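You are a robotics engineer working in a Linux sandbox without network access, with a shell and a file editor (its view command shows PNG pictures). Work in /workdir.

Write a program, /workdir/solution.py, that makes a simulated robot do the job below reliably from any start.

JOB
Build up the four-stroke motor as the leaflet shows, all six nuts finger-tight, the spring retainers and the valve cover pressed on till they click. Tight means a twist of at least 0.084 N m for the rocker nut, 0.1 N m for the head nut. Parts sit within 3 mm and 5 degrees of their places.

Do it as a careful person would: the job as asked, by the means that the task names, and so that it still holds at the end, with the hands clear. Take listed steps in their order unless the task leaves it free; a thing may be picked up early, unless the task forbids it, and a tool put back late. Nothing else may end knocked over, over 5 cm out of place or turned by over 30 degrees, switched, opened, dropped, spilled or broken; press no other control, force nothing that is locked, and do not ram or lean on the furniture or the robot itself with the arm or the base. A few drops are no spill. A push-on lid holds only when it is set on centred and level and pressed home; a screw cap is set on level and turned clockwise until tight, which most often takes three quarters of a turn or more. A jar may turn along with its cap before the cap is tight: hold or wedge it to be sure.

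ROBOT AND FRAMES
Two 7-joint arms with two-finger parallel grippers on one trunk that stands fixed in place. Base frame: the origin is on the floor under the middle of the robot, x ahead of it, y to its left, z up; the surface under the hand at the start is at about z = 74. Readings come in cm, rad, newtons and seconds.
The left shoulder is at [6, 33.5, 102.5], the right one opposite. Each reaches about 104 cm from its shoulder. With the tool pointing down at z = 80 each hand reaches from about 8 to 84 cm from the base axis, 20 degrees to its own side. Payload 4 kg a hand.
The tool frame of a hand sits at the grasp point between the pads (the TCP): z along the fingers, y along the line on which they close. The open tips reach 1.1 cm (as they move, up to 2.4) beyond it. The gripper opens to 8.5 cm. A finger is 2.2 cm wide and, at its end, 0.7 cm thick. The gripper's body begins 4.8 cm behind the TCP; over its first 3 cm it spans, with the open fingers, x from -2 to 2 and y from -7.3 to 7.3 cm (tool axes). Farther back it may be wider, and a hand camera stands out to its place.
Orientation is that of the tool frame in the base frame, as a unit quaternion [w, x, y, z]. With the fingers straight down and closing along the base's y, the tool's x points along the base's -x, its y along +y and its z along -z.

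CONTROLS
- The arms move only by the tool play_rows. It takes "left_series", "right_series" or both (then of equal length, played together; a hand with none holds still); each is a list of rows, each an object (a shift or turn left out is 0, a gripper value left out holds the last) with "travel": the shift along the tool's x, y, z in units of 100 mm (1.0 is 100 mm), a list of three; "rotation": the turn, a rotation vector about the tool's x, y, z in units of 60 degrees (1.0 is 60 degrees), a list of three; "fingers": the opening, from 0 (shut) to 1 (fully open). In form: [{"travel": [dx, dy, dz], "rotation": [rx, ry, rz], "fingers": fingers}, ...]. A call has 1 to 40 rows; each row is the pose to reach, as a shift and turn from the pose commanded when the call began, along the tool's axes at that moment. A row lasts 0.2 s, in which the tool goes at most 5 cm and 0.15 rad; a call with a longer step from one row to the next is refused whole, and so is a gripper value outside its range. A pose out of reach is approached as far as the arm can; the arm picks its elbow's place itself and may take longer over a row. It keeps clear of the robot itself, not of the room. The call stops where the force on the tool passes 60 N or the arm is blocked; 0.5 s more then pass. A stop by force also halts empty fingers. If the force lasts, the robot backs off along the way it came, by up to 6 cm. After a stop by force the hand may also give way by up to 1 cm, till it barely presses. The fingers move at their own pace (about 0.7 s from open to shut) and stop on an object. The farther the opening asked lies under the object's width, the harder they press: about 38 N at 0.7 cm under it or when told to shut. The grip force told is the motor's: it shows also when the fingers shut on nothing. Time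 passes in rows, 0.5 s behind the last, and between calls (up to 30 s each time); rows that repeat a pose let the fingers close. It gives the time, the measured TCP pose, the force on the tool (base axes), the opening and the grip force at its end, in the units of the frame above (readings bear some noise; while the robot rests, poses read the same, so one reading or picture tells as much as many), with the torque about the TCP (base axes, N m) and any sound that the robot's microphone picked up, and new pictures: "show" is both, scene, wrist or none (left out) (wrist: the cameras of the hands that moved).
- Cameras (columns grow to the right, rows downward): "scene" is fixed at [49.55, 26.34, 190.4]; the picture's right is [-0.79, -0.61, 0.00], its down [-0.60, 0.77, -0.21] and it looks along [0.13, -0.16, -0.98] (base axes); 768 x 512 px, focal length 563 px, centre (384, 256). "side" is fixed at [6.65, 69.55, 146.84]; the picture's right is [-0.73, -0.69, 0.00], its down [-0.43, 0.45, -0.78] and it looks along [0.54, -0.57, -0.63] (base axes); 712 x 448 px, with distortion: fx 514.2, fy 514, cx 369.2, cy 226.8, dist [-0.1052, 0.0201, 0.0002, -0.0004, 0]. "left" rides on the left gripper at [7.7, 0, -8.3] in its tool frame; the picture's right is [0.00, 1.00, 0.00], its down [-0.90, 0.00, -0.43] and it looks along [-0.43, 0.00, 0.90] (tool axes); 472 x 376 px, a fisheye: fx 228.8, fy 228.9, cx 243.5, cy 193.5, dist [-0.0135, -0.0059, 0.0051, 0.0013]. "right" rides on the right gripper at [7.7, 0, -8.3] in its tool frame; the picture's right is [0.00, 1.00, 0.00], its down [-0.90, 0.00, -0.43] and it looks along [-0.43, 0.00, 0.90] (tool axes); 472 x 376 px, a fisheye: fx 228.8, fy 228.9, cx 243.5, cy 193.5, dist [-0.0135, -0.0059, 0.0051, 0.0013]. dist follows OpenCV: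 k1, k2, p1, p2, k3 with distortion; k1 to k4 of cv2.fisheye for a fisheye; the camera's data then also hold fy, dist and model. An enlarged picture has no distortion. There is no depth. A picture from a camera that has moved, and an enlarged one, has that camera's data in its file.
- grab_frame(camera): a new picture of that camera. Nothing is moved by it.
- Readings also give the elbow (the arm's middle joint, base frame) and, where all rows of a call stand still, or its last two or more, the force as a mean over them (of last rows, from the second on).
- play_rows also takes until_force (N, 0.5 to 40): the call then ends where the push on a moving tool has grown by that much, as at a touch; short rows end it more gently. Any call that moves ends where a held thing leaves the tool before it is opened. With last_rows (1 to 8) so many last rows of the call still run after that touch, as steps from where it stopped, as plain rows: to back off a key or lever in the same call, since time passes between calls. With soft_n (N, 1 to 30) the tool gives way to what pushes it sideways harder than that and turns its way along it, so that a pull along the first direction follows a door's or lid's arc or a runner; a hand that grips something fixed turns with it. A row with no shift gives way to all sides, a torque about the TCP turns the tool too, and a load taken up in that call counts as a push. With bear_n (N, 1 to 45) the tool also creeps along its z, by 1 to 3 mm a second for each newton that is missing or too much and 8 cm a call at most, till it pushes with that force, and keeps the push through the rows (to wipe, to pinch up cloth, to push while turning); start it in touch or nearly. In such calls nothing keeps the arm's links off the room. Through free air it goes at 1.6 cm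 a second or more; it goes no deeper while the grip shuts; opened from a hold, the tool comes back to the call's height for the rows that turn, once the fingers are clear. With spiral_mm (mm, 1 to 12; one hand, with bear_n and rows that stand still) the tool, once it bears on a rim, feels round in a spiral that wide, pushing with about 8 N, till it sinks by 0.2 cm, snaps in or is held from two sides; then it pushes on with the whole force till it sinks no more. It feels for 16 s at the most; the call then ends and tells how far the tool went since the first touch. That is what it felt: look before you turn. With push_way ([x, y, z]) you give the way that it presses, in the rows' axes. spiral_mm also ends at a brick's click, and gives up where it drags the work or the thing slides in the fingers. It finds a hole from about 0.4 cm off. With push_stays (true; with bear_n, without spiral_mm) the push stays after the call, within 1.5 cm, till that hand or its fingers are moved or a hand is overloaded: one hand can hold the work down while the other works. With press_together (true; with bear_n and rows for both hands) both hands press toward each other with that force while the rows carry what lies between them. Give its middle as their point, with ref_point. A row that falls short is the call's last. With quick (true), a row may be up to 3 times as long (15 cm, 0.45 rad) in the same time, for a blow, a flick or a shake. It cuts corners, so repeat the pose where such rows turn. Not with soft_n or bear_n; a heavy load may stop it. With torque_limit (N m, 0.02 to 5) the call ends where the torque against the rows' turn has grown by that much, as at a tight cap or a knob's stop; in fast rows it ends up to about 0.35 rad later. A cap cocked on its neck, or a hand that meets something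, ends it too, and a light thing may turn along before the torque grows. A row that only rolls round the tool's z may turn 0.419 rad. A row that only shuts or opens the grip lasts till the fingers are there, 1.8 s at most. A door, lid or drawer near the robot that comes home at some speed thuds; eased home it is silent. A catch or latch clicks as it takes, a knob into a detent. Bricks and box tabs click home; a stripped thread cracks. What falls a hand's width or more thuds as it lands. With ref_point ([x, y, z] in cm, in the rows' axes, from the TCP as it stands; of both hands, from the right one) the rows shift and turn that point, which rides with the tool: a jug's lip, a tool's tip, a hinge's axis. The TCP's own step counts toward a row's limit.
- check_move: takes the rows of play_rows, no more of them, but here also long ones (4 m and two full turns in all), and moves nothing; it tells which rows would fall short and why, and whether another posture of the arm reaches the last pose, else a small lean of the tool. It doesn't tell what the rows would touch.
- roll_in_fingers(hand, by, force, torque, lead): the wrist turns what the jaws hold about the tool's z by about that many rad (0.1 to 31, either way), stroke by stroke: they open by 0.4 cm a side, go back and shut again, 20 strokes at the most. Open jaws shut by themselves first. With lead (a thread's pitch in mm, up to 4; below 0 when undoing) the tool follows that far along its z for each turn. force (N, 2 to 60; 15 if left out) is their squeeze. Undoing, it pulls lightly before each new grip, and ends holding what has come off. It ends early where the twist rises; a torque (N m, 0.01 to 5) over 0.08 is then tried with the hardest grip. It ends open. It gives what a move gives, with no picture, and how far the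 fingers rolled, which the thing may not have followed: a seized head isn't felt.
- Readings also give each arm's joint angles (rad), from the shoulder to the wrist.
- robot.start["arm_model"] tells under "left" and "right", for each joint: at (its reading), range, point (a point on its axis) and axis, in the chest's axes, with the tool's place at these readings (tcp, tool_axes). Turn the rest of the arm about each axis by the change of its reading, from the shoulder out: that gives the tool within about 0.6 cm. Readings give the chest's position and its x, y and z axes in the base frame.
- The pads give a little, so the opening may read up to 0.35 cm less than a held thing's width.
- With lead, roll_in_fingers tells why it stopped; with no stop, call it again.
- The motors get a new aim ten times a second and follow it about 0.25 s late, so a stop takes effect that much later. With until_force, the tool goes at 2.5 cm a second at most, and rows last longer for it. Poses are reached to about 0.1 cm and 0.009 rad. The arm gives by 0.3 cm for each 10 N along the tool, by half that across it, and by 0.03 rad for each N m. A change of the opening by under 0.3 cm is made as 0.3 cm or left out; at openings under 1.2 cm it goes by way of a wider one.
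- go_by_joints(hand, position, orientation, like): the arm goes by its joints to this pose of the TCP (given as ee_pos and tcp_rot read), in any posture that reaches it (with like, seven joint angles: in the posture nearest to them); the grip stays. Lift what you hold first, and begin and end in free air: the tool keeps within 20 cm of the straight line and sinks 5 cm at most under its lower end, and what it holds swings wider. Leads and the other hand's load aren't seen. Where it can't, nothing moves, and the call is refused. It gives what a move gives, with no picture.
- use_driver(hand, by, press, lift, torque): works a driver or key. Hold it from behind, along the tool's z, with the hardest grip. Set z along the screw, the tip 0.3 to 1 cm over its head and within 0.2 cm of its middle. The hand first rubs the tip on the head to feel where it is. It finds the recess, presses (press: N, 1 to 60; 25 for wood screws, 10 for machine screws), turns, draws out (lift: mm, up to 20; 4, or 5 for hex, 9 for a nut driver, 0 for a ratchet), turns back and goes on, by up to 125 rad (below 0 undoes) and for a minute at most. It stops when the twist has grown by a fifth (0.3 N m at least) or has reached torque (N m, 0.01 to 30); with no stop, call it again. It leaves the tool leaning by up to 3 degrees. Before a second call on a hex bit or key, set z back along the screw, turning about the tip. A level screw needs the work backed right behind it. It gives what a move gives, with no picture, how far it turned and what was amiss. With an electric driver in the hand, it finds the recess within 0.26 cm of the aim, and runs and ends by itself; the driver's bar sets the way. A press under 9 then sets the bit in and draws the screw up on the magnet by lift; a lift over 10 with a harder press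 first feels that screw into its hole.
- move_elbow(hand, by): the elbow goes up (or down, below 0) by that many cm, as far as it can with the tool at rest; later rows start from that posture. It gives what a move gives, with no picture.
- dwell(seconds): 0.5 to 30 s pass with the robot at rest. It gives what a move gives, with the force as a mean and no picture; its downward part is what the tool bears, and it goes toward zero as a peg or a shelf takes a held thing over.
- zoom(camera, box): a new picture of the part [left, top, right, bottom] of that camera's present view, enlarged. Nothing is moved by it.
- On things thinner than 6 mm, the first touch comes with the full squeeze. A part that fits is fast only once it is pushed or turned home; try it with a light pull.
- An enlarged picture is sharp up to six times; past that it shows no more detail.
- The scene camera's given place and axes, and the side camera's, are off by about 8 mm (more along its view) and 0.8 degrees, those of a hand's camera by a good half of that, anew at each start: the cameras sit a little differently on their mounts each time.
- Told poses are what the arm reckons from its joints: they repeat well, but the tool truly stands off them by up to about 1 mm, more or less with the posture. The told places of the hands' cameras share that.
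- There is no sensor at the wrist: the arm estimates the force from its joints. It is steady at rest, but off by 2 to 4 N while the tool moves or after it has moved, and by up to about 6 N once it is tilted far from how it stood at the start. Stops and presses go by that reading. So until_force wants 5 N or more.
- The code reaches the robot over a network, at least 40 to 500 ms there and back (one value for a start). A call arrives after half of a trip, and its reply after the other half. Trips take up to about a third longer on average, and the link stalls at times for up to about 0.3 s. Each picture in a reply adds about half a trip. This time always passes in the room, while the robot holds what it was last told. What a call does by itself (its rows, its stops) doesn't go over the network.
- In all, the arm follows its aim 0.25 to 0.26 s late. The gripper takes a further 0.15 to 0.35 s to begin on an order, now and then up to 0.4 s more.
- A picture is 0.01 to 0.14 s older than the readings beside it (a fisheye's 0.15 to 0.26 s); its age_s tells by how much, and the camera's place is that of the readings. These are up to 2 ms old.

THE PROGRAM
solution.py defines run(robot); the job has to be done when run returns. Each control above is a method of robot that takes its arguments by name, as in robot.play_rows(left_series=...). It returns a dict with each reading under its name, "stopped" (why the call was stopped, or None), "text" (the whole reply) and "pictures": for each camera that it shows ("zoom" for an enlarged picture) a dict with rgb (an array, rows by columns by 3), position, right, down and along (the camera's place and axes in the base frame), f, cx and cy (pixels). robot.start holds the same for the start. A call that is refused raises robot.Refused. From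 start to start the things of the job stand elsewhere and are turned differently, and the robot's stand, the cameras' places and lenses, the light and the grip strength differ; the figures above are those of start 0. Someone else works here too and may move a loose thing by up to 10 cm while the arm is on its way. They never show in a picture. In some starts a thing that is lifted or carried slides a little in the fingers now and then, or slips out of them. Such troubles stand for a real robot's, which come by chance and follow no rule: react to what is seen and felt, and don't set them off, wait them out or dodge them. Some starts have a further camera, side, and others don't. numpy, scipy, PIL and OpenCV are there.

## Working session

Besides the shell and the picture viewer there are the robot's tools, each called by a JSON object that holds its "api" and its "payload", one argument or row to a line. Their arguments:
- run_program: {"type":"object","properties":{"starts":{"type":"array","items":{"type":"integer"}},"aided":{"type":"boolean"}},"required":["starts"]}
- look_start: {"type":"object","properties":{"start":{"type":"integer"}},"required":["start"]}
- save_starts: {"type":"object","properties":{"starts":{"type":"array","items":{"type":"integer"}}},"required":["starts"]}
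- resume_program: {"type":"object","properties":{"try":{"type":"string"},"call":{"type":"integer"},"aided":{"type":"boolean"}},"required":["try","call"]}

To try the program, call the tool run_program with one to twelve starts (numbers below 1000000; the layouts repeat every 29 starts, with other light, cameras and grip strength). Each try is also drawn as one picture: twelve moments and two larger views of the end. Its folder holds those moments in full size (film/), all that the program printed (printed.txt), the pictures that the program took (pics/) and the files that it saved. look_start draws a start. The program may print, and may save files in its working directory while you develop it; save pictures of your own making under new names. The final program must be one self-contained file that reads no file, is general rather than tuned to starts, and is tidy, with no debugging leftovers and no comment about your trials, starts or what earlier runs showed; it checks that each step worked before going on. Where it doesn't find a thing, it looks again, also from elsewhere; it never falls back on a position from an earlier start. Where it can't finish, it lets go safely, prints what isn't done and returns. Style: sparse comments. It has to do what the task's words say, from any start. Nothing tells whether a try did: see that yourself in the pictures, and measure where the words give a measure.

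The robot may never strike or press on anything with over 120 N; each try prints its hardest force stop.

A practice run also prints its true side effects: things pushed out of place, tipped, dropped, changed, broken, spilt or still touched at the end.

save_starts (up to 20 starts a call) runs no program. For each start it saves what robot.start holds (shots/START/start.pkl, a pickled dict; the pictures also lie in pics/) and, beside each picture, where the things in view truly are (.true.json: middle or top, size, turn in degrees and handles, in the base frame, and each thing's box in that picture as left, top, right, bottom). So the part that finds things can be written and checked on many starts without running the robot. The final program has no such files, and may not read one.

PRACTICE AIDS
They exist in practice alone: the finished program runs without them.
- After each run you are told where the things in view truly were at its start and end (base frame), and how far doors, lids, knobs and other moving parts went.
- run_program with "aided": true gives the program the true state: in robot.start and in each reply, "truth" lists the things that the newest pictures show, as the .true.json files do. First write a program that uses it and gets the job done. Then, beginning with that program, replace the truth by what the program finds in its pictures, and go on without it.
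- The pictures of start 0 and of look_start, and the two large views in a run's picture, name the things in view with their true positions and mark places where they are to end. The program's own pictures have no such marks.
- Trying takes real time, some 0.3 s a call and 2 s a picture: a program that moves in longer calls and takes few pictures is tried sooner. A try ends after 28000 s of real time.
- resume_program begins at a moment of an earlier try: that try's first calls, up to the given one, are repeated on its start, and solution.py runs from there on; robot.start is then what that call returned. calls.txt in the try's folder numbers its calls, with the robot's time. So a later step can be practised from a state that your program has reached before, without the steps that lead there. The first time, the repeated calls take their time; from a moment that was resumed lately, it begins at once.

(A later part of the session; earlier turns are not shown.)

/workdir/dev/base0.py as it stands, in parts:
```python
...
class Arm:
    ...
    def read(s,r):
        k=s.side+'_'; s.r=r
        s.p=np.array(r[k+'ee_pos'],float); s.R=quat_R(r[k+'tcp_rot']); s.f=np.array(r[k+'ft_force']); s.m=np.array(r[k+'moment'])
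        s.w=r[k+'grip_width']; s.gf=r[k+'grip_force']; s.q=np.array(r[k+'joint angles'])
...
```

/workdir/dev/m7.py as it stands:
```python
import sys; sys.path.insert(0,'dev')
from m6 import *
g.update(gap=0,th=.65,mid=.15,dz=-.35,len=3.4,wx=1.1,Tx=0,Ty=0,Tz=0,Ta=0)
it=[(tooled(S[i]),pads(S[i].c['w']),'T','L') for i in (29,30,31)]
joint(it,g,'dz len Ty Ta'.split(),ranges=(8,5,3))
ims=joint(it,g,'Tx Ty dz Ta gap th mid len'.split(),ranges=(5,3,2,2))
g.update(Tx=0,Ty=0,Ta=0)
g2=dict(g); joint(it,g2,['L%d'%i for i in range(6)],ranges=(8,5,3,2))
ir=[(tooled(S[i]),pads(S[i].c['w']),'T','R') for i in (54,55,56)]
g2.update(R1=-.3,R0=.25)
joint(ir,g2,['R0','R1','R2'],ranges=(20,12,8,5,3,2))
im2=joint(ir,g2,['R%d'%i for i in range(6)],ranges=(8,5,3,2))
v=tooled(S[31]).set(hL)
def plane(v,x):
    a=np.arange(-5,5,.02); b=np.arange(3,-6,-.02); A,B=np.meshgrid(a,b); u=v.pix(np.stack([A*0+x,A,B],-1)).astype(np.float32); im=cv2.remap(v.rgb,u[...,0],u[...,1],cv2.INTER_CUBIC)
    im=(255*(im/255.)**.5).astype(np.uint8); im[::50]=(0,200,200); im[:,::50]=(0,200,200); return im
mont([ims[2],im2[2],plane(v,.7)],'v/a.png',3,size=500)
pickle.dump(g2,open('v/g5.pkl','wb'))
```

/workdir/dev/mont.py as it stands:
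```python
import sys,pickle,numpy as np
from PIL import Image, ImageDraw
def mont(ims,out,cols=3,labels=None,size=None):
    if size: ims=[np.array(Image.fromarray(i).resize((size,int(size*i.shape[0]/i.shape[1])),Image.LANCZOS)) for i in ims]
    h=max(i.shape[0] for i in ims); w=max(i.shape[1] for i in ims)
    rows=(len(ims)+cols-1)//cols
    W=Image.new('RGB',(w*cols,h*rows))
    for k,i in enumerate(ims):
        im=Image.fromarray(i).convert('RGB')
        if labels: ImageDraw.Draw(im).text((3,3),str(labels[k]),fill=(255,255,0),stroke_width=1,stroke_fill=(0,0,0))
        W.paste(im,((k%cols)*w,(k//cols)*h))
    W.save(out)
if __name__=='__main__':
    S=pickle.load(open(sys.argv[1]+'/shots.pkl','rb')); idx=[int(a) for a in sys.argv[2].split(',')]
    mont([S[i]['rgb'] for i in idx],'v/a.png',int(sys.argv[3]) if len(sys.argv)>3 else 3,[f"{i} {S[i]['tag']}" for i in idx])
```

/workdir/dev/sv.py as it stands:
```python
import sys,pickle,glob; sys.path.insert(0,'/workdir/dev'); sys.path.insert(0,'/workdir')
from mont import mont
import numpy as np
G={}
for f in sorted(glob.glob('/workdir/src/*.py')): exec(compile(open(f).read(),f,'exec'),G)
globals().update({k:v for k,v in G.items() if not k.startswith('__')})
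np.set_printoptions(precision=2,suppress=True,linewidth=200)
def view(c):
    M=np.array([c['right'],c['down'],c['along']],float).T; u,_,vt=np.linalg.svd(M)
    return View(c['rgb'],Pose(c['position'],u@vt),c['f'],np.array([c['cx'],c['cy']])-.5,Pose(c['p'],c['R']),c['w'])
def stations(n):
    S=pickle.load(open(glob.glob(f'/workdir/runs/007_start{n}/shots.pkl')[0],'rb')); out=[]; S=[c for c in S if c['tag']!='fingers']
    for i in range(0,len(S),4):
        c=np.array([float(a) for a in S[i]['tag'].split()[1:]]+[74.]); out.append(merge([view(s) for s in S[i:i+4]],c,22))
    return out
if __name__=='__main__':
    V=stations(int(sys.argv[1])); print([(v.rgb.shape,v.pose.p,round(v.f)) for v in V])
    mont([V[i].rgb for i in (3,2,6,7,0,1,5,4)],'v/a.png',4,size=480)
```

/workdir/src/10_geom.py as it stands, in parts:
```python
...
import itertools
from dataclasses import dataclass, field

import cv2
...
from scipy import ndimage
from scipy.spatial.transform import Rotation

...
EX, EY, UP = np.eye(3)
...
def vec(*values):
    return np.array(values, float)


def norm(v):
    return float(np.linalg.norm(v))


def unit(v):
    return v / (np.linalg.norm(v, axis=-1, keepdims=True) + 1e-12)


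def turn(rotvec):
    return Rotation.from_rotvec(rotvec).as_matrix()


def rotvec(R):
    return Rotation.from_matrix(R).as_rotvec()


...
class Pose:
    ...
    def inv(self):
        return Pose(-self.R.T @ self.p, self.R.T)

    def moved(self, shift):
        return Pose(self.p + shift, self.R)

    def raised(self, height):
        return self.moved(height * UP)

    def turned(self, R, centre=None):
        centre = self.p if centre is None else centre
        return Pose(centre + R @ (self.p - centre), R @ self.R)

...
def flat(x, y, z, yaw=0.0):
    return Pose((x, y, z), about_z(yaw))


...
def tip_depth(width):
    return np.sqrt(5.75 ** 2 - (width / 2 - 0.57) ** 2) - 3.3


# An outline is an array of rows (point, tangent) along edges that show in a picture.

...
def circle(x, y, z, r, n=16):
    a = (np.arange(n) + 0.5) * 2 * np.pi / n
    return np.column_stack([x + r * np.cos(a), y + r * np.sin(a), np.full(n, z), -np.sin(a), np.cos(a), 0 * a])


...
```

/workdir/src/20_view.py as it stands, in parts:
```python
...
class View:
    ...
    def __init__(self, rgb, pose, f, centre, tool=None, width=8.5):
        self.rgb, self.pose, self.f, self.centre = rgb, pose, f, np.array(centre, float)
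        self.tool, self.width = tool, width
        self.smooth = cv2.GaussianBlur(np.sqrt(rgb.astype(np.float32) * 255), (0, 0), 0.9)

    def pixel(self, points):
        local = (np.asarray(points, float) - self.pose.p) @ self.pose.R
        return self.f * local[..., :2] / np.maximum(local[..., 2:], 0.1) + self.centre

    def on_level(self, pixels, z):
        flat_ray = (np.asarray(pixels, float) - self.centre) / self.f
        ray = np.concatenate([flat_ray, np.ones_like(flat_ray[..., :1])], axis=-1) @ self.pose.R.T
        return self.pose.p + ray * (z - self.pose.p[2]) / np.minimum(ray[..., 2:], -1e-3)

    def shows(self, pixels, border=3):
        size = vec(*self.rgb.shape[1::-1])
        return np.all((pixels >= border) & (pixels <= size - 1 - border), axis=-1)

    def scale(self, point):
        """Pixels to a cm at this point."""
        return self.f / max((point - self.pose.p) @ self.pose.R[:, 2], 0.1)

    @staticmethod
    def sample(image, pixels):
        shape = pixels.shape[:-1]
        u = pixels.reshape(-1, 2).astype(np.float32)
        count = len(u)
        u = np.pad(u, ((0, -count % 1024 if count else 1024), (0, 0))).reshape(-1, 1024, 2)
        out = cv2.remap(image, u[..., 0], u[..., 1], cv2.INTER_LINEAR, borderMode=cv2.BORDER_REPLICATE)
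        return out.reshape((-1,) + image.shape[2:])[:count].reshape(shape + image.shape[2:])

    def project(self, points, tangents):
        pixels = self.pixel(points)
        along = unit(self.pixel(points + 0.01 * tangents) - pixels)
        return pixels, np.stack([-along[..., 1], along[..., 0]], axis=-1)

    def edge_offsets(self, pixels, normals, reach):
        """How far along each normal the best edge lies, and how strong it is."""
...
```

View /workdir/v/a.png

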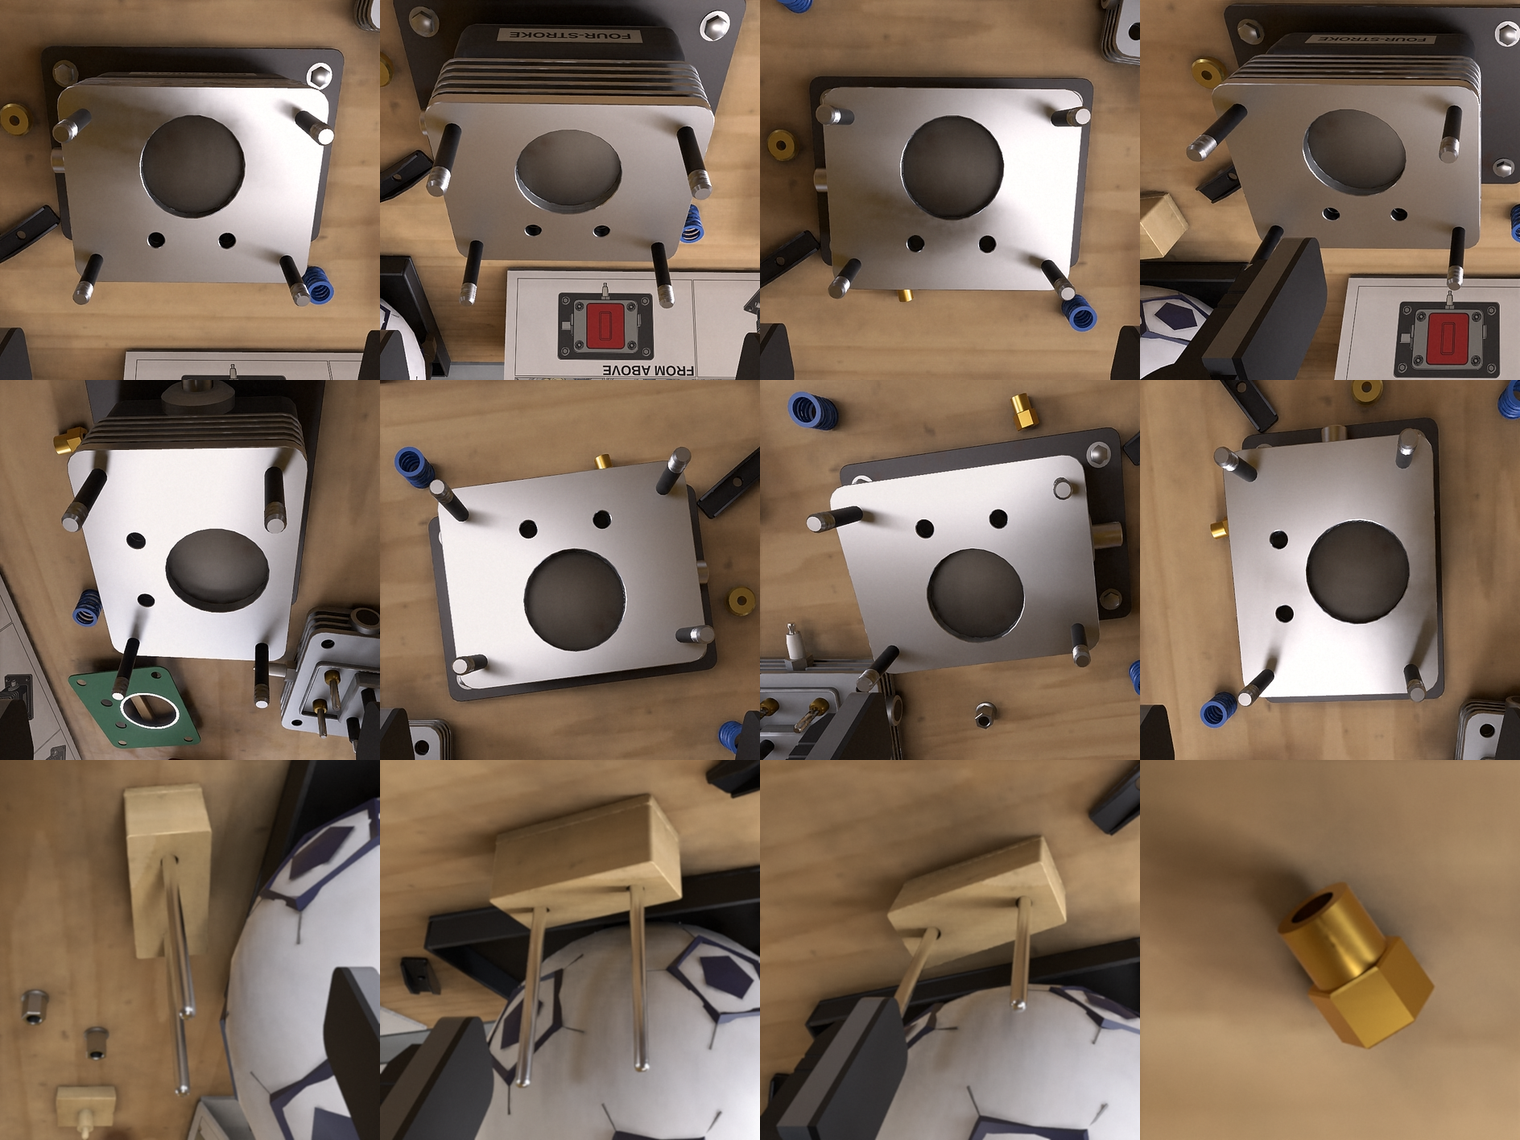

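```bash
cd /workdir; grep -n -A14 "def pads" dev/m7.py dev/m6.py | cut -c1-220 | head -50; cat dev/c1.py | head -20; python - <<'E'
import sys; sys.path.insert(0,'/workdir/dev')
from sv import *
V=stations(1); print([(v.rgb.shape,v.pose.p,round(v.f)) for v in V])
S=pickle.load(open('runs/007_start1/shots.pkl','rb')); print([(c['tag'],c['w'],c.get('side'),round(c['f'])) for c in S if c['tag']=='fingers'])
mont([V[i].rgb for i in (3,2,6,7,0,1,5,4)],'v/a.png',4,size=400)
E
```

```text
dev/m6.py:11:def pads(w):
dev/m6.py-12-    def m(g,eye):
dev/m6.py-13-        E=[]
dev/m6.py-14-        for s in (1,-1):
dev/m6.py-15-            y0=s*(w/2+g['gap']); y1=s*(w/2+g['th']); ym=s*(w/2+g['mid']); z=tip(w)+g['dz']; z0=z-g['len']; x=g['wx']
dev/m6.py-16-            E+=[seg([x,y0,z],[x,y1,z],6),seg([x,y1,z-.1],[x,y1,z0+.1],14),seg([x,ym,z-.1],[x,ym,z0+.1],14),seg([x,ym,z0],[x,y1,z0],6)]
dev/m6.py-17-            if w>1: E+=[seg([-x,y0,z-.2],[-x,y0,z0+.2],10),seg([x-.1,y0,z],[-x+.1,y0,z],8)]
dev/m6.py-18-        return np.vstack(E)
dev/m6.py-19-    return m
dev/m6.py-20-if __name__=='__main__':
dev/m6.py-21-    g.update(gap=0,th=.75,mid=.15,dz=0,len=3.75,wx=1.1,Tx=0,Ty=0,Tz=0,Ta=0)
dev/m6.py-22-    it=[(tooled(S[i]),pads(S[i].c['w']),'T','L') for i in (29,30,31,32)]
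dev/m6.py-23-    joint(it,g,'Tx Ty Tz Ta th mid'.split(),ranges=(12,8,5,3))
dev/m6.py-24-    ims=joint(it,g,'Tx Ty Tz Ta gap th mid len'.split(),ranges=(5,3,2,2))
dev/m6.py-25-    g2=dict(g); g2.update(Tx=0,Ty=0,Tz=0,Ta=0)
import sys; sys.path.insert(0,'/workdir/dev')
from sv import *
def feats(v):
    L=np.log(cv2.GaussianBlur(v.rgb.astype(np.float32),(0,0),1.2)+6)
    a=L[...,0]-L[...,1]; b=L[...,1]-L[...,2]; l=L[...,1]
    H,e1,e2=np.histogram2d(a.ravel(),b.ravel(),bins=40,range=((.1,.7),(.12,.9))); i,j=np.unravel_index(ndimage.gaussian_filter(H,1).argmax(),H.shape)
    m=(abs(a-e1[i])<.06)&(abs(b-e2[j])<.1); a0,b0,l0=[np.median(x[m]) for x in (a,b,l)]
    print('%.2f %.2f %.2f'%(a0,b0,l0),a[m].std(),b[m].std())
    return a-a0,b-b0,l-l0
o=[]
for n,k in ((3,6),(10,7),(8,6),(9,2)):
    v=stations(n)[k]; a,b,l=feats(v)
    f=lambda x,s: cv2.applyColorMap(np.clip(128+x/s*128,0,255).astype(np.uint8),cv2.COLORMAP_JET)[...,::-1].copy()
    o+=[v.rgb,f(a,.2),f(b,.4),f(b-a,.3)]
mont(o,'v/a.png',4,size=400)
[((699, 699, 3), array([ 51.71,  42.  , 114.32]), 641), ((692, 692, 3), array([ 51.71,  14.02, 114.27]), 634), ((781, 781, 3), array([ 74.49,  13.91, 114.76]), 724), ((783, 783, 3), array([ 74.48,  41.97, 114.79]), 726), ((694, 694, 3), array([ 51.65, -41.97, 114.31]), 637), ((694, 694, 3), array([ 51.65, -14.01, 114.23]), 635), ((783, 783, 3), array([ 74.39, -13.98, 114.79]), 727), ((786, 786, 3), array([ 74.39, -38.01, 114.73]), 728)]
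[('fingers', 8.53, 'left', 309), ('fingers', 5.04, 'left', 462), ('fingers', 2.04, 'left', 780), ('fingers', 8.53, 'right', 311), ('fingers', 5.04, 'right', 460), ('fingers', 1.99, 'right', 784)]
```

View /workdir/v/a.png

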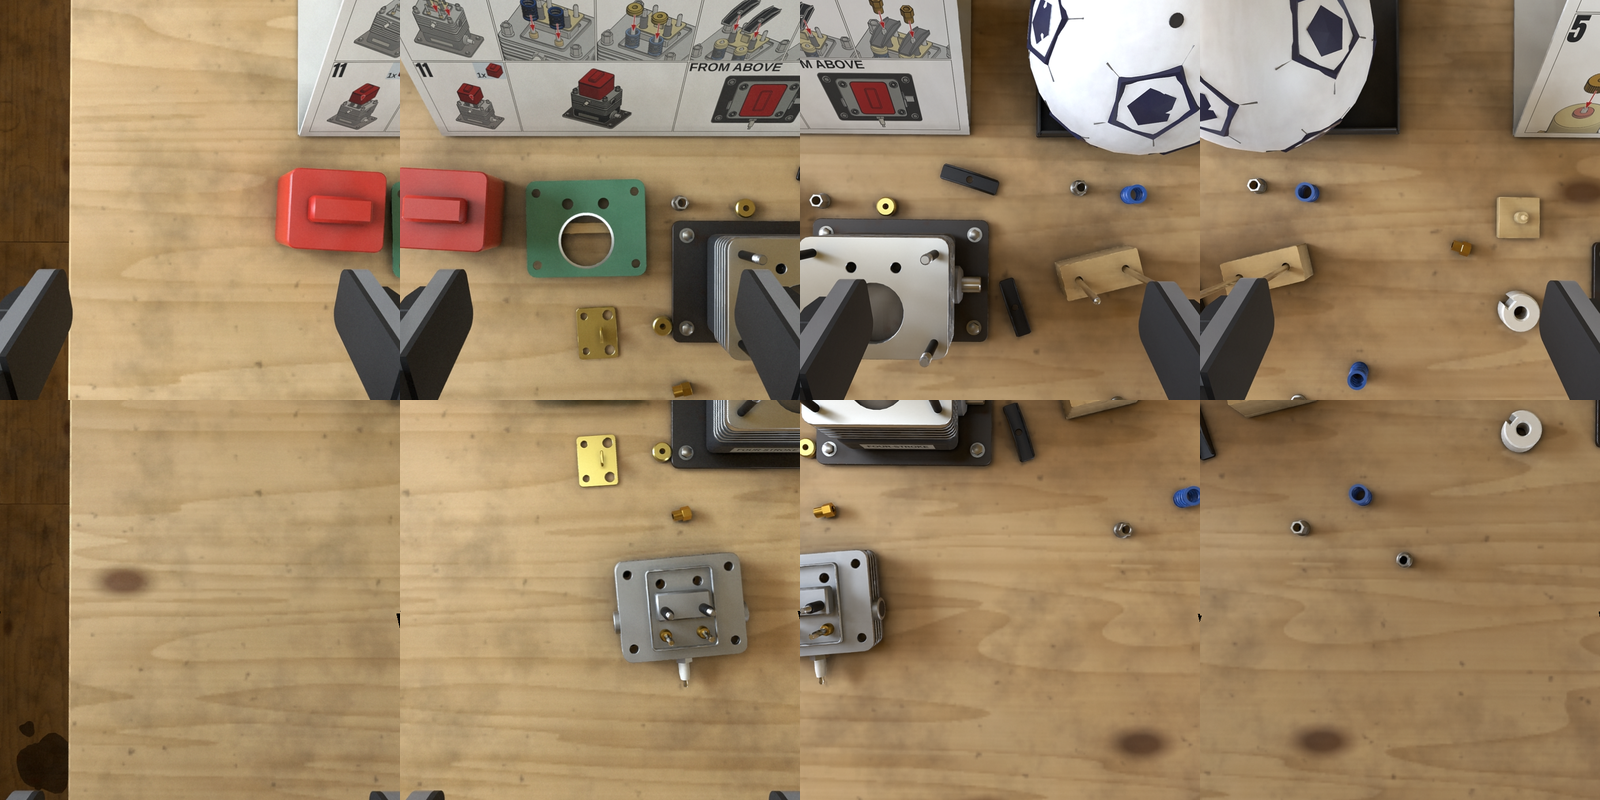

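```bash
cd /workdir; cat dev/e4.py | head -40 | cut -c1-220; grep -l "fingers'" dev/e*.py; cat dev/m7.py | cut -c1-200 | head -24
```

```text
def run(robot):
    L=Arm(robot,'left'); Rr=Arm(robot,'right'); A=np.array
    def quat(R): q=Rot.from_matrix(R).as_quat(); return [q[3],q[0],q[1],q[2]]
    def shot(a,pts,tag):
        u=A([a.pix(P)[0] for P in pts]); box=[int(max(0,u[:,0].min())),int(max(0,u[:,1].min())),int(min(472,u[:,0].max()+1)),int(min(376,u[:,1].max()+1))]
        r=robot.zoom(camera=a.side,box=box); c=dict(r['pictures']['zoom']); c.update(tag=tag,p=a.p.copy(),R=a.R.copy(),q=a.q.copy(),side=a.side,w=a.w,box=box); SHOTS.append(c)
    def tiles(a,c):
        for dx,dy in ((-1,-1),(-1,1),(1,1),(1,-1)):
            shot(a,[[c[0]+dx*11+i*12,c[1]+dy*11+j*12,74] for i,j in ((1,0),(-1,0),(0,1),(0,-1))],'sv %g %g'%tuple(c))
    try:
        for a,s in ((L,1),(Rr,-1)):
            R=down(s*1.57)
            try:
                r=robot.go_by_joints(hand=a.side,position=[44,s*42,106],orientation=quat(R),like=[-0.55,0.35,-0.5,1.6,0.15,1.3,1.5]); a.read(r); a.cp=A([44,s*42,106.]); a.cR=R; log(r['stopped'],a.p,a.q,r['time_s'])
            except robot.Refused as e: print('refused',e); return
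        for a,s in ((L,1),(Rr,-1)):
            a.move(R=down(s*3.14),hold=1); tiles(a,(46,s*40+2))
            a.move([44,s*14,106],hold=1); tiles(a,(46,s*14))
            for w in (8.5,5,2):
                a.move(w=w,hold=1); h=w/2+1.2
                shot(a,[a.p+a.R@A(P) for P in ((1.1,h,-2.8),(1.1,-h,-2.8),(-1.1,0,-2.6),(1.1,0,3.2))],'fingers')
            a.move([71,s*14,104],Ry(-0.44)@down(s*3.14),w=8.5,hold=1); tiles(a,(76,s*14))
            a.move([71,s*40+2,104],hold=1); tiles(a,(76,s*40+2))
            a.move([44,s*42,106],down(s*3.14))
    finally: dump()
dev/e1.py
dev/e4.py
import sys; sys.path.insert(0,'dev')
from m6 import *
g.update(gap=0,th=.65,mid=.15,dz=-.35,len=3.4,wx=1.1,Tx=0,Ty=0,Tz=0,Ta=0)
it=[(tooled(S[i]),pads(S[i].c['w']),'T','L') for i in (29,30,31)]
joint(it,g,'dz len Ty Ta'.split(),ranges=(8,5,3))
ims=joint(it,g,'Tx Ty dz Ta gap th mid len'.split(),ranges=(5,3,2,2))
g.update(Tx=0,Ty=0,Ta=0)
g2=dict(g); joint(it,g2,['L%d'%i for i in range(6)],ranges=(8,5,3,2))
ir=[(tooled(S[i]),pads(S[i].c['w']),'T','R') for i in (54,55,56)]
g2.update(R1=-.3,R0=.25)
joint(ir,g2,['R0','R1','R2'],ranges=(20,12,8,5,3,2))
im2=joint(ir,g2,['R%d'%i for i in range(6)],ranges=(8,5,3,2))
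v=tooled(S[31]).set(hL)
def plane(v,x):
    a=np.arange(-5,5,.02); b=np.arange(3,-6,-.02); A,B=np.meshgrid(a,b); u=v.pix(np.stack([A*0+x,A,B],-1)).astype(np.float32); im=cv2.remap(v.rgb,u[...,0],u[...,1],cv2.INTER_CUBIC)
    im=(255*(im/255.)**.5).astype(np.uint8); im[::50]=(0,200,200); im[:,::50]=(0,200,200); return im
mont([ims[2],im2[2],plane(v,.7)],'v/a.png',3,size=500)
pickle.dump(g2,open('v/g5.pkl','wb'))
```

```bash
cd /workdir; python - <<'E'
s=open('src/10_geom.py').read()
s=s[:s.index('# An outline is an array')]
s=s.replace("from scipy.spatial.transform import Rotation","from scipy.spatial import ConvexHull\nfrom scipy.spatial.transform import Rotation")
s=s.replace("from dataclasses import dataclass, field","from dataclasses import dataclass, field\nfrom functools import cached_property, lru_cache")
open('src/10_geom.py','w').write(s)
E
cat > src/15_shape.py <<'E'
# ---------------------------------------------------------------- shapes

def ring(r, n, x=0.0, y=0.0):
    angle = (np.arange(n) + 0.5) * 2 * np.pi / n
    return np.column_stack([x + r * np.cos(angle), y + r * np.sin(angle)])


def oblong(x0, x1, y0, y1, r=0.0):
    corners = [(x1 - r, y1 - r), (x0 + r, y1 - r), (x0 + r, y0 + r), (x1 - r, y0 + r)]
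    angles = np.pi / 2 * (np.linspace(0, 1, 4) if r else vec(0))
    return np.array([(x + r * np.cos(a), y + r * np.sin(a))
                     for i, (x, y) in enumerate(corners) for a in angles + i * np.pi / 2])


def level(points, z):
    return np.column_stack([points, np.full(len(points), z)])


def pairs(x, *ys):
    return [(side * x, y) for y in ys for side in (-1, 1)]


class Shape:
    """Convex bodies, with the edges and round flanks that show on them."""

    def __init__(self, step):
        self.step, self.bodies, self.edges, self.tubes = step, [], [], []

    def line(self, a, b):
        a, b = np.array(a, float), np.array(b, float)
        n = max(1, round(norm(b - a) / self.step))
        return [(a + (b - a) * (i + 0.5) / n, unit(b - a)) for i in range(n)]

    def trace(self, points, closed=True):
        for a, b in zip(points, list(points[1:]) + [points[0]] * closed):
            self.edges += self.line(a, b)
        return self

    def hole(self, x, y, r, *heights):
        spokes = level(ring(1, max(12, round(6.3 * r / self.step))), 0)
        self.edges += [(vec(x, y, z) + r * s, np.cross(UP, s)) for z in heights for s in spokes]
        return self

    def solid(self, *corners):
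        self.bodies.append(np.vstack(corners).astype(float))
        return self

    def prism(self, polygon, z0, z1):
        low, high = level(polygon, z0), level(polygon, z1)
        if len(polygon) <= 6:
            for a, b in zip(low, high):
                self.edges += self.line(a, b)
        return self.trace(low).trace(high).solid(low, high)

    def peg(self, x, y, r, z0, z1):
        self.tubes.append((vec(x, y, z0), vec(x, y, z1), r))
        return self.hole(x, y, r, z0, z1).solid(*(level(ring(r, 16, x, y), z) for z in (z0, z1)))

    def add(self, other, pose):
        self.bodies += [pose(body) for body in other.bodies]
        self.edges += [(pose(point), pose.R @ tangent) for point, tangent in other.edges]
        self.tubes += [(pose(a), pose(b), r) for a, b, r in other.tubes]
        return self

    @cached_property
    def corners(self):
        return np.vstack(self.bodies)

    @cached_property
    def centre(self):
        return (self.corners.min(axis=0) + self.corners.max(axis=0)) / 2

    @cached_property
    def radius(self):
        return float(np.linalg.norm(self.corners - self.centre, axis=1).max())

    @cached_property
    def planes(self):
        faces = [np.unique(ConvexHull(body).equations.round(4) + 0.0, axis=0) for body in self.bodies]
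        return np.vstack(faces), np.cumsum([0] + [len(f) for f in faces[:-1]])

    @cached_property
    def fixed_edges(self):
        return np.array(self.edges).reshape(-1, 2, 3)

    def hides(self, points, eye, skin=-0.025):
        planes, first = self.planes
        rate = (eye - points) @ planes[:, :3].T + 1e-9
        crossing = (skin - points @ planes[:, :3].T - planes[:, 3]) / rate
        enter = np.maximum.reduceat(np.where(rate < 0, crossing, 0), first, axis=1)
        leave = np.minimum.reduceat(np.where(rate > 0, crossing, 1), first, axis=1)
        return (np.maximum(enter, 0) < leave).any(axis=1)

    def outline(self, eye):
        """Points and tangents of all that shows from the eye."""
        flanks = []
        for a, b, r in self.tubes:
            axis = unit(b - a)
            across = eye - a - axis * (axis @ (eye - a))
            if norm(across) > r + 0.15 * norm(eye - b):
                c = r / norm(across)
                for side in (-1, 1):
                    out = r * (c * unit(across) + side * np.sqrt(1 - c * c) * np.cross(axis, unit(across)))
                    flanks += self.line(a + out, b + out)
        edges = np.concatenate([self.fixed_edges, np.reshape(flanks, (-1, 2, 3))])
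        edges = edges[~self.hides(edges[:, 0], eye)]
        return edges[:, 0], edges[:, 1]


ALONG_X = Pose(R=turn(np.pi / 2 * EY))
ALONG_Y = Pose(R=turn(-np.pi / 2 * EX))
UPSIDE_DOWN = Pose(R=turn(np.pi * EY))

# The motor's frame lies on the table under the block: x along its long side, y toward the push rods.
BLOCK_TOP, DECK = 9.2, 12.4
STUDS, ROD_HOLES = pairs(5.2, 3.8, -3.8), pairs(1.9, 2.6)
ROCKER_STUDS, VALVES = pairs(1.9, 0.0), pairs(1.9, -2.6)
HEXAGON = ring(0.75, 6)
ROD_LENGTH = 11.1


def block_shape():
    shape = Shape(0.3).prism(oblong(-8.8, 8.8, -6.6, 6.6, 0.8), 0, 0.7)
    top = oblong(-6.4, 6.4, -5.2, 5.2, 0.9)
    shape.trace(level(top, BLOCK_TOP)).solid(level(top, 0.7), level(top, BLOCK_TOP))
    shape.hole(0, -1.3, 2.6, BLOCK_TOP)
    for x, y in ROD_HOLES:
        shape.hole(x, y, 0.46, BLOCK_TOP)
    for x, y in STUDS:
        shape.peg(x, y, 0.36, BLOCK_TOP, BLOCK_TOP + 3.1).peg(x, y, 0.3, BLOCK_TOP + 3.1, BLOCK_TOP + 4.1)
    for x, y in pairs(7.4, 5.2, -5.2):
        shape.solid(*(level(ring(0.8, 8, x, y), z) for z in (0.7, 1.4)))
    return shape.add(Shape(0.3).peg(0, 0, 2.0, 6.0, 7.0).peg(0, 0, 0.7, 7.0, 9.0), ALONG_X.raised(2.9))


def gasket_shape():
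    shape = Shape(0.25).prism(oblong(-6.3, 6.3, -5.1, 5.1, 0.9), 0, 0.2)
    shape.hole(0, -1.3, 2.7, 0.2).hole(0, -1.3, 3.0, 0.2)
    for (x, y), r in zip(STUDS + ROD_HOLES, [0.47] * 4 + [0.6] * 2):
        shape.hole(x, y, r, 0.2)
    return shape


def head_shape():
    shape, top = Shape(0.25), oblong(-6.4, 6.4, -5.2, 5.2, 0.9)
    shape.trace(level(top, 3.0)).trace(level(top, 0)).solid(level(top, 0), level(top, 3.0))
    shape.prism(oblong(-2.7, 2.7, -1.0, 1.7, 0.3), 3.0, 4.4)
    shape.trace(level(oblong(-3.4, 3.4, -4.1, 4.1, 0.5), 3.5)).trace(level(oblong(-3.1, 3.1, -3.8, 3.8, 0.3), 3.5))
    for wall in ((3.1, 3.4, -4.1, 4.1), (-3.4, -3.1, -4.1, 4.1), (-3.4, 3.4, 3.8, 4.1), (-3.4, 3.4, -4.1, -3.8)):
        shape.solid(level(oblong(*wall), 3.0), level(oblong(*wall), 3.5))
    for (x, y), r in zip(STUDS + ROD_HOLES, [0.47] * 4 + [0.5] * 2):
        shape.hole(x, y, r, 3.0)
    for x, y in ROCKER_STUDS:
        shape.peg(x, y, 0.5, 4.4, 6.4).peg(x, y, 0.28, 6.4, 7.5)
    for x, y in VALVES:
        shape.peg(x, y, 0.6, 3.0, 3.8).peg(x, y, 0.3, 3.8, 6.45)
    plug = Shape(0.25).peg(0, 0, 0.8, -6.2, -5.2).peg(0, 0, 0.5, -8.0, -6.2).peg(0, 0, 0.2, -8.8, -8.0)
    ports = Shape(0.25).peg(0, 0, 1.1, 6.4, 7.0).peg(0, 0, 1.1, -7.0, -6.4)
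    return shape.add(plug, ALONG_Y.raised(1.5)).add(ports, ALONG_X.moved(vec(0, -1.3, 1.5)))


def plate_shape():
    shape = Shape(0.15).prism(oblong(-2.8, 2.8, -0.9, 3.4, 0.4), 0, 0.25)
    for (x, y), r in zip(ROCKER_STUDS + ROD_HOLES, (0.58, 0.58, 0.41, 0.41)):
        shape.hole(x, y, r, 0.25)
    return shape.prism(oblong(-0.65, 0.65, 0.6, 0.9), 0.25, 1.7)


def rocker_shape():
    shape = Shape(0.15).prism(oblong(-0.85, 0.85, -3.2, 3.2, 0.3), 0, 0.25).hole(0, 0, 0.37, 0, 0.25)
    side = [(-0.25, -3.05), (-0.6, -3.05), (-1.2, -0.9), (-1.2, 0.9), (-0.6, 3.05), (-0.25, 3.05)]
    return shape.add(Shape(0.15).prism(side, 0.65, 0.85).prism(side, -0.85, -0.65), ALONG_X)


def cover_shape():
    shape = Shape(0.3).prism(oblong(-3.8, 3.8, -4.4, 4.4, 0.8), 0, 6.05)
    return shape.prism(oblong(-1.0, 1.0, -2.5, 2.5, 0.3), 6.05, 7.45)


def holder_shape():
    shape = Shape(0.2).prism(oblong(-4.2, 4.2, -1.6, 1.6), 0, 4.0)
    return shape.hole(-2.5, 0, 0.42, 4.0).hole(2.5, 0, 0.42, 4.0)


def stand_shape():
    return Shape(0.3).solid(*(level(oblong(-4.6, 4.6, -4.6, 4.6), z) for z in (-1.6, 0)))


@lru_cache(maxsize=None)
def pads_shape(width):
    """The finger pads as the hand camera sees them."""
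    shape, tip = Shape(0.2), tip_depth(width) - 0.42
    root = tip - 3.37
    for side in (-1, 1):
        inner, rubber, outer = side * (width / 2 + vec(0, 0.15, 0.65))
        shape.trace([(1.1, inner, tip), (1.1, outer, tip), (1.1, outer, root), (1.1, rubber, root), (1.1, rubber, tip)], False)
        shape.trace([(-1.1, inner, root + 0.2), (-1.1, inner, tip - 0.2)], False)
        shape.solid(*(level(oblong(-1.1, 1.1, inner, outer), z) for z in (root, tip)))
    return shape


@lru_cache(maxsize=None)
def finger_shape(width):
    shape, tip = Shape(0.3), tip_depth(width)

    def section(x, y0, y1, z):
        return level(oblong(-x, x, y0, y1), z)

    for side in (-1, 1):
        inner, outer, bracket, knee, elbow = side * (width / 2 + vec(0, 0.65, 1.3, 3.05, 6.4 - 0.4 * width))
        shape.solid(section(1.1, inner, outer, tip), section(1.1, inner, outer, tip - 3.75))
        shape.solid(section(0.7, outer, bracket, tip - 0.65), section(1.35, inner, knee, tip - 4.5))
        shape.solid(section(1.35, inner, knee, tip - 4.5), section(1.9, side * 0.5, elbow, -6.0), section(1.9, side * 0.5, elbow, -8.0))
    return shape


def wrist_shape():
    shape = Shape(1.0)
    for box, z0, z1 in (((-2, 2, -4.1, 4.1), -8.3, -4.8), ((-5.5, 9.8, -2.2, 2.2), -12.5, -8.0), ((0, 8, -4.6, 4.6), -18, -13)):
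        shape.solid(level(oblong(*box), z0), level(oblong(*box), z1))
    return shape.solid(level(ring(4.0, 12), -8.3), level(ring(4.8, 12), -13), level(ring(4.8, 12), -34))


E
cat > src/17_kinds.py <<'E'
# ---------------------------------------------------------------- the parts

@dataclass(eq=False)
class Kind:
    name: str
    count: int
    colour: str
    shape: Shape
    period: float = 2 * np.pi
    attitudes: tuple = (Pose(),)

    def resting(self, attitude):
        return attitude.raised(-attitude(self.shape.corners)[:, 2].min())


BLOCK = Kind("block", 1, "grey", block_shape())
HOLDER = Kind("rod holder", 1, "pale", holder_shape(), np.pi)
GASKET = Kind("gasket", 1, "green", gasket_shape())
HEAD = Kind("head", 1, "grey", head_shape())
HEAD_NUT = Kind("head nut", 4, "grey", Shape(0.1).peg(0, 0, 0.85, 0, 0.15).prism(HEXAGON, 0.15, 1.6).hole(0, 0, 0.46, 0, 1.6), np.pi / 3)
PLATE = Kind("guide plate", 1, "brass", plate_shape())
ROD = Kind("push rod", 2, "grey", Shape(0.2).peg(0, 0, 0.3, 0.15, ROD_LENGTH - 0.15), 0)
SPRING = Kind("spring", 2, "blue", Shape(0.1).peg(0, 0, 1.0, 0, 2.4).hole(0, 0, 0.72, 0, 2.4), 0)
RETAINER = Kind("retainer", 2, "brass", Shape(0.1).peg(0, 0, 1.05, 0, 0.6).peg(0, 0, 0.9, 0.6, 0.75).hole(0, 0, 0.33, 0, 0.75), 0)
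ROCKER = Kind("rocker", 2, "grey", rocker_shape(), np.pi)
ROCKER_NUT = Kind("rocker nut", 2, "brass", Shape(0.1).peg(0, 0, 0.55, 0, 0.9).prism(HEXAGON, 0.9, 1.9).hole(0, 0, 0.33, 0, 1.9), np.pi / 3)
COVER = Kind("cover", 1, "red", cover_shape(), np.pi)


E
cat > src/25_fit.py <<'E'
# ---------------------------------------------------------------- finding shapes in pictures

def visible(view, shape, pose, screens=()):
    """The shape's edges that the view shows, as points, pixels and normals. Screens: (shape, pose) in the way."""
    points, tangents = shape.outline(pose.inv()(view.pose.p))
    points, tangents = pose(points), tangents @ pose.R.T
    pixels, normals = view.project(points, tangents)
    keep = view.shows(pixels) & (np.abs(np.sum(tangents * unit(points - view.pose.p), axis=1)) < 0.97)
    for other, place in screens:
        keep &= ~other.hides(place.inv()(points), place.inv()(view.pose.p), 0.04)
    return points[keep], pixels[keep], normals[keep]


def fit(sights, pose, slack, axes=np.eye(3), reach=0.4, pivot=None, prior=None):
    """Draws a pose onto the edges of sights (view, shape, screens); slack is its likely error along and about the axes."""
    prior = prior or pose
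    pivot = sights[0][1].centre if pivot is None else pivot
    stiffness = np.maximum(slack, 1e-4) ** -2.0
    finest = 2.5 / sights[0][0].scale(pose(pivot))
    for span in [*np.geomspace(max(reach, finest), finest, 5), finest]:
        centre, rows, offsets, weights = pose(pivot), [], [], []
        for view, shape, screens in sights:
            points, pixels, normals = visible(view, shape, pose, screens)
            found, strength = view.edge_offsets(pixels, normals, span * view.scale(centre))
            way = view.sideways(points, normals)
            rows.append(np.hstack([way @ axes, np.cross(points - centre, way) @ axes]))
            offsets.append(found / view.scale(points))
            weights.append(strength / (strength + 3))
        rows, offsets, weights = map(np.concatenate, (rows, offsets, weights))
        drift = np.concatenate([(centre - prior(pivot)) @ axes, rotvec(pose.R @ prior.R.T) @ axes])
        step = np.zeros(6)
        for scale in span * vec(1, 0.6, 0.4, 0.4):
            w = weights / (1 + ((offsets - rows @ step) / scale) ** 2) ** 2 * 30 / (weights.sum() + 10) / (0.015 + span / 5) ** 2
            step = np.linalg.solve(rows.T * w @ rows + np.diag(stiffness), rows.T @ (w * offsets) - stiffness * drift)
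        pose = pose.turned(turn(axes @ step[3:]), centre).moved(axes @ step[:3])
    return pose


def agreement(view, shape, pose, screens=()):
    """How well the shape's edges are matched, from 0 to 1, and how many of them are in sight."""
    _, pixels, normals = visible(view, shape, pose, screens)
    if len(pixels) < 8:
        return 0.0, len(pixels)
    grain = max(1.0, 0.025 * view.scale(pose.p))
    bearing = normals @ (1, 1j)
    trend = view.sample(view.trend(1), pixels[:, None] + grain * vec(-1, 0, 1)[:, None] * normals[:, None]) @ (1, 1j)
    return float(np.mean((trend * bearing.conj()[:, None] ** 2).real.max(axis=1))), len(pixels)


def search(view, shape, poses, radius, grain, screens=()):
    """Slides each of the poses about within the radius; gives (score, pose), best first."""
    per_cm = view.scale(poses[0](shape.centre))
    stride = max(1, int(grain * per_cm))
    trend = view.trend(stride)[::stride, ::stride] @ np.array([1, 1j], np.complex64)
    n = int(np.ceil(radius * per_cm / stride))
    windows = np.lib.stride_tricks.sliding_window_view(np.pad(trend, n), (2 * n + 1, 2 * n + 1))
    found = []
    for pose in poses:
        _, pixels, normals = visible(view, shape, pose, screens)
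        if len(pixels) < 8:
            continue
        some = np.linspace(0, len(pixels) - 1, min(len(pixels), 200)).astype(int)
        u, v = np.minimum(np.round(pixels[some] / stride).astype(int), np.array(trend.shape[::-1]) - 1).T
        score = np.tensordot((normals[some] @ (1, -1j)) ** 2, windows[v, u], 1).real / (len(some) + 8)
        shift = (np.array(np.unravel_index(score.argmax(), score.shape))[::-1] - n) * stride
        centre = pose(shape.centre)
        found.append((float(score.max()), pose.moved(view.on_level(view.pixel(centre) + shift, centre[2]) - centre)))
    return sorted(found, key=lambda item: -item[0])


E
python - <<'E'
s=open('/workdir/src/20_view.py').read()
s=s.replace('''        return self.f / max((point - self.pose.p) @ self.pose.R[:, 2], 0.1)
''','''        return self.f / np.maximum((point - self.pose.p) @ self.pose.R[:, 2], 0.1)

    def sideways(self, points, normals):
        """The way in which each point must move to shift its pixel along the normal."""
        local = (points - self.pose.p) @ self.pose.R
        return np.column_stack([normals, -np.sum(normals * local[:, :2], axis=1) / local[:, 2]]) @ self.pose.R.T

    def trend(self, blur):
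        """The run of the edges at each pixel, as a doubled angle."""
        if blur not in self.trends:
            gx, gy = (cv2.Sobel(self.smooth, -1, dx, 1 - dx) / 8 for dx in (1, 0))
            doubled = np.stack([np.sum(gx * gx - gy * gy, axis=2), np.sum(2 * gx * gy, axis=2)], axis=2)
            doubled /= np.sum(gx * gx + gy * gy, axis=2, keepdims=True) + 12
            self.trends[blur] = cv2.GaussianBlur(doubled, (0, 0), 0.8 * blur)
        return self.trends[blur]
''')
s=s.replace("        self.tool, self.width = tool, width\n","        self.tool, self.width, self.trends = tool, width, {}\n")
open('/workdir/src/20_view.py','w').write(s)
E
cat > dev/ov.py <<'E'
import sys; sys.path.insert(0,'/workdir/dev')
from sv import *
g5=pickle.load(open('/workdir/v/g5.pkl','rb'))
def cal(c):
    h=np.array([g5['%s%d'%(c['side'][0].upper(),i)] for i in range(6)]); v=view(c); v.pose=v.pose@Pose(h[:3],turn(h[3:])); return v
def draw(v,items,k=2,im=None,gamma=.7):
    if im is None: im=cv2.resize((255*(v.rgb/255.)**gamma).astype(np.uint8),None,fx=k,fy=k,interpolation=cv2.INTER_CUBIC)
    for shape,pose,*sc in items:
        _,px,n=visible(v,shape,pose,sc[0] if sc else ())
        for u in px: cv2.circle(im,tuple(np.round(((u+.5)*k-.5)*8).astype(int)),8,(255,0,255),-1,cv2.LINE_AA,3)
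    return im
def fs(v): return [(finger_shape(round(v.width,1)),v.tool)]
E
cat > dev/t1.py <<'E'
from ov import *
S=pickle.load(open('runs/006_start0/shots.pkl','rb')); o=[]
import time
def go(kind,P,idx,show,slack=(.3,.3,.05,.002,.002,.1)):
    V=[cal(S[i]) for i in idx]; t=time.time()
    Q=fit([(v,kind.shape,fs(v)) for v in V],P,np.array(slack),reach=.4); print(kind.name,Q.p,np.degrees(Q.yaw),[round(agreement(v,kind.shape,Q,fs(v))[0],2) for v in V],round(time.time()-t,2))
    for i in show: v=cal(S[i]); q=fit([(v,kind.shape,fs(v))],Q,np.array(slack),reach=.1); o.append(draw(v,[(kind.shape,q,fs(v))]))
go(BLOCK,flat(62,6.95,74,np.radians(-89.7)),range(8),[1,4,6])
go(HEAD,flat(51.6,23.4,74,np.radians(83))@Pose((0,1.7,0)),range(8,15),[9,11,13])
mont(o,'v/a.png',3,size=600)
E
cd /workdir; PYTHONPATH=dev python dev/t1.py
```

```text
Traceback (most recent call last):
  File "/workdir/dev/t1.py", line 1, in <module>
    from ov import *
  File "/workdir/dev/ov.py", line 2, in <module>
    from sv import *
  File "/workdir/dev/sv.py", line 5, in <module>
    for f in sorted(glob.glob('/workdir/src/*.py')): exec(compile(open(f).read(),f,'exec'),G)
                                                     ~~~~^^^^^^^^^^^^^^^^^^^^^^^^^^^^^^^^^^^^
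  File "/workdir/src/10_geom.py", line 6, in <module>
    import cv2
ModuleNotFoundError: No module named 'cv2'
```

```bash
cd /workdir; echo $PYTHONPATH; python dev/t1.py
```

```text
block [61.99  6.95 74.02] -89.95036082175415 [0.75, 0.42, 0.71, 0.77, 0.79, 0.75, 0.73, 0.73] 0.45
head [49.86 23.58 74.02] 83.19468038252457 [0.68, 0.66, 0.73, 0.57, 0.63, 0.7, 0.76] 0.47
```

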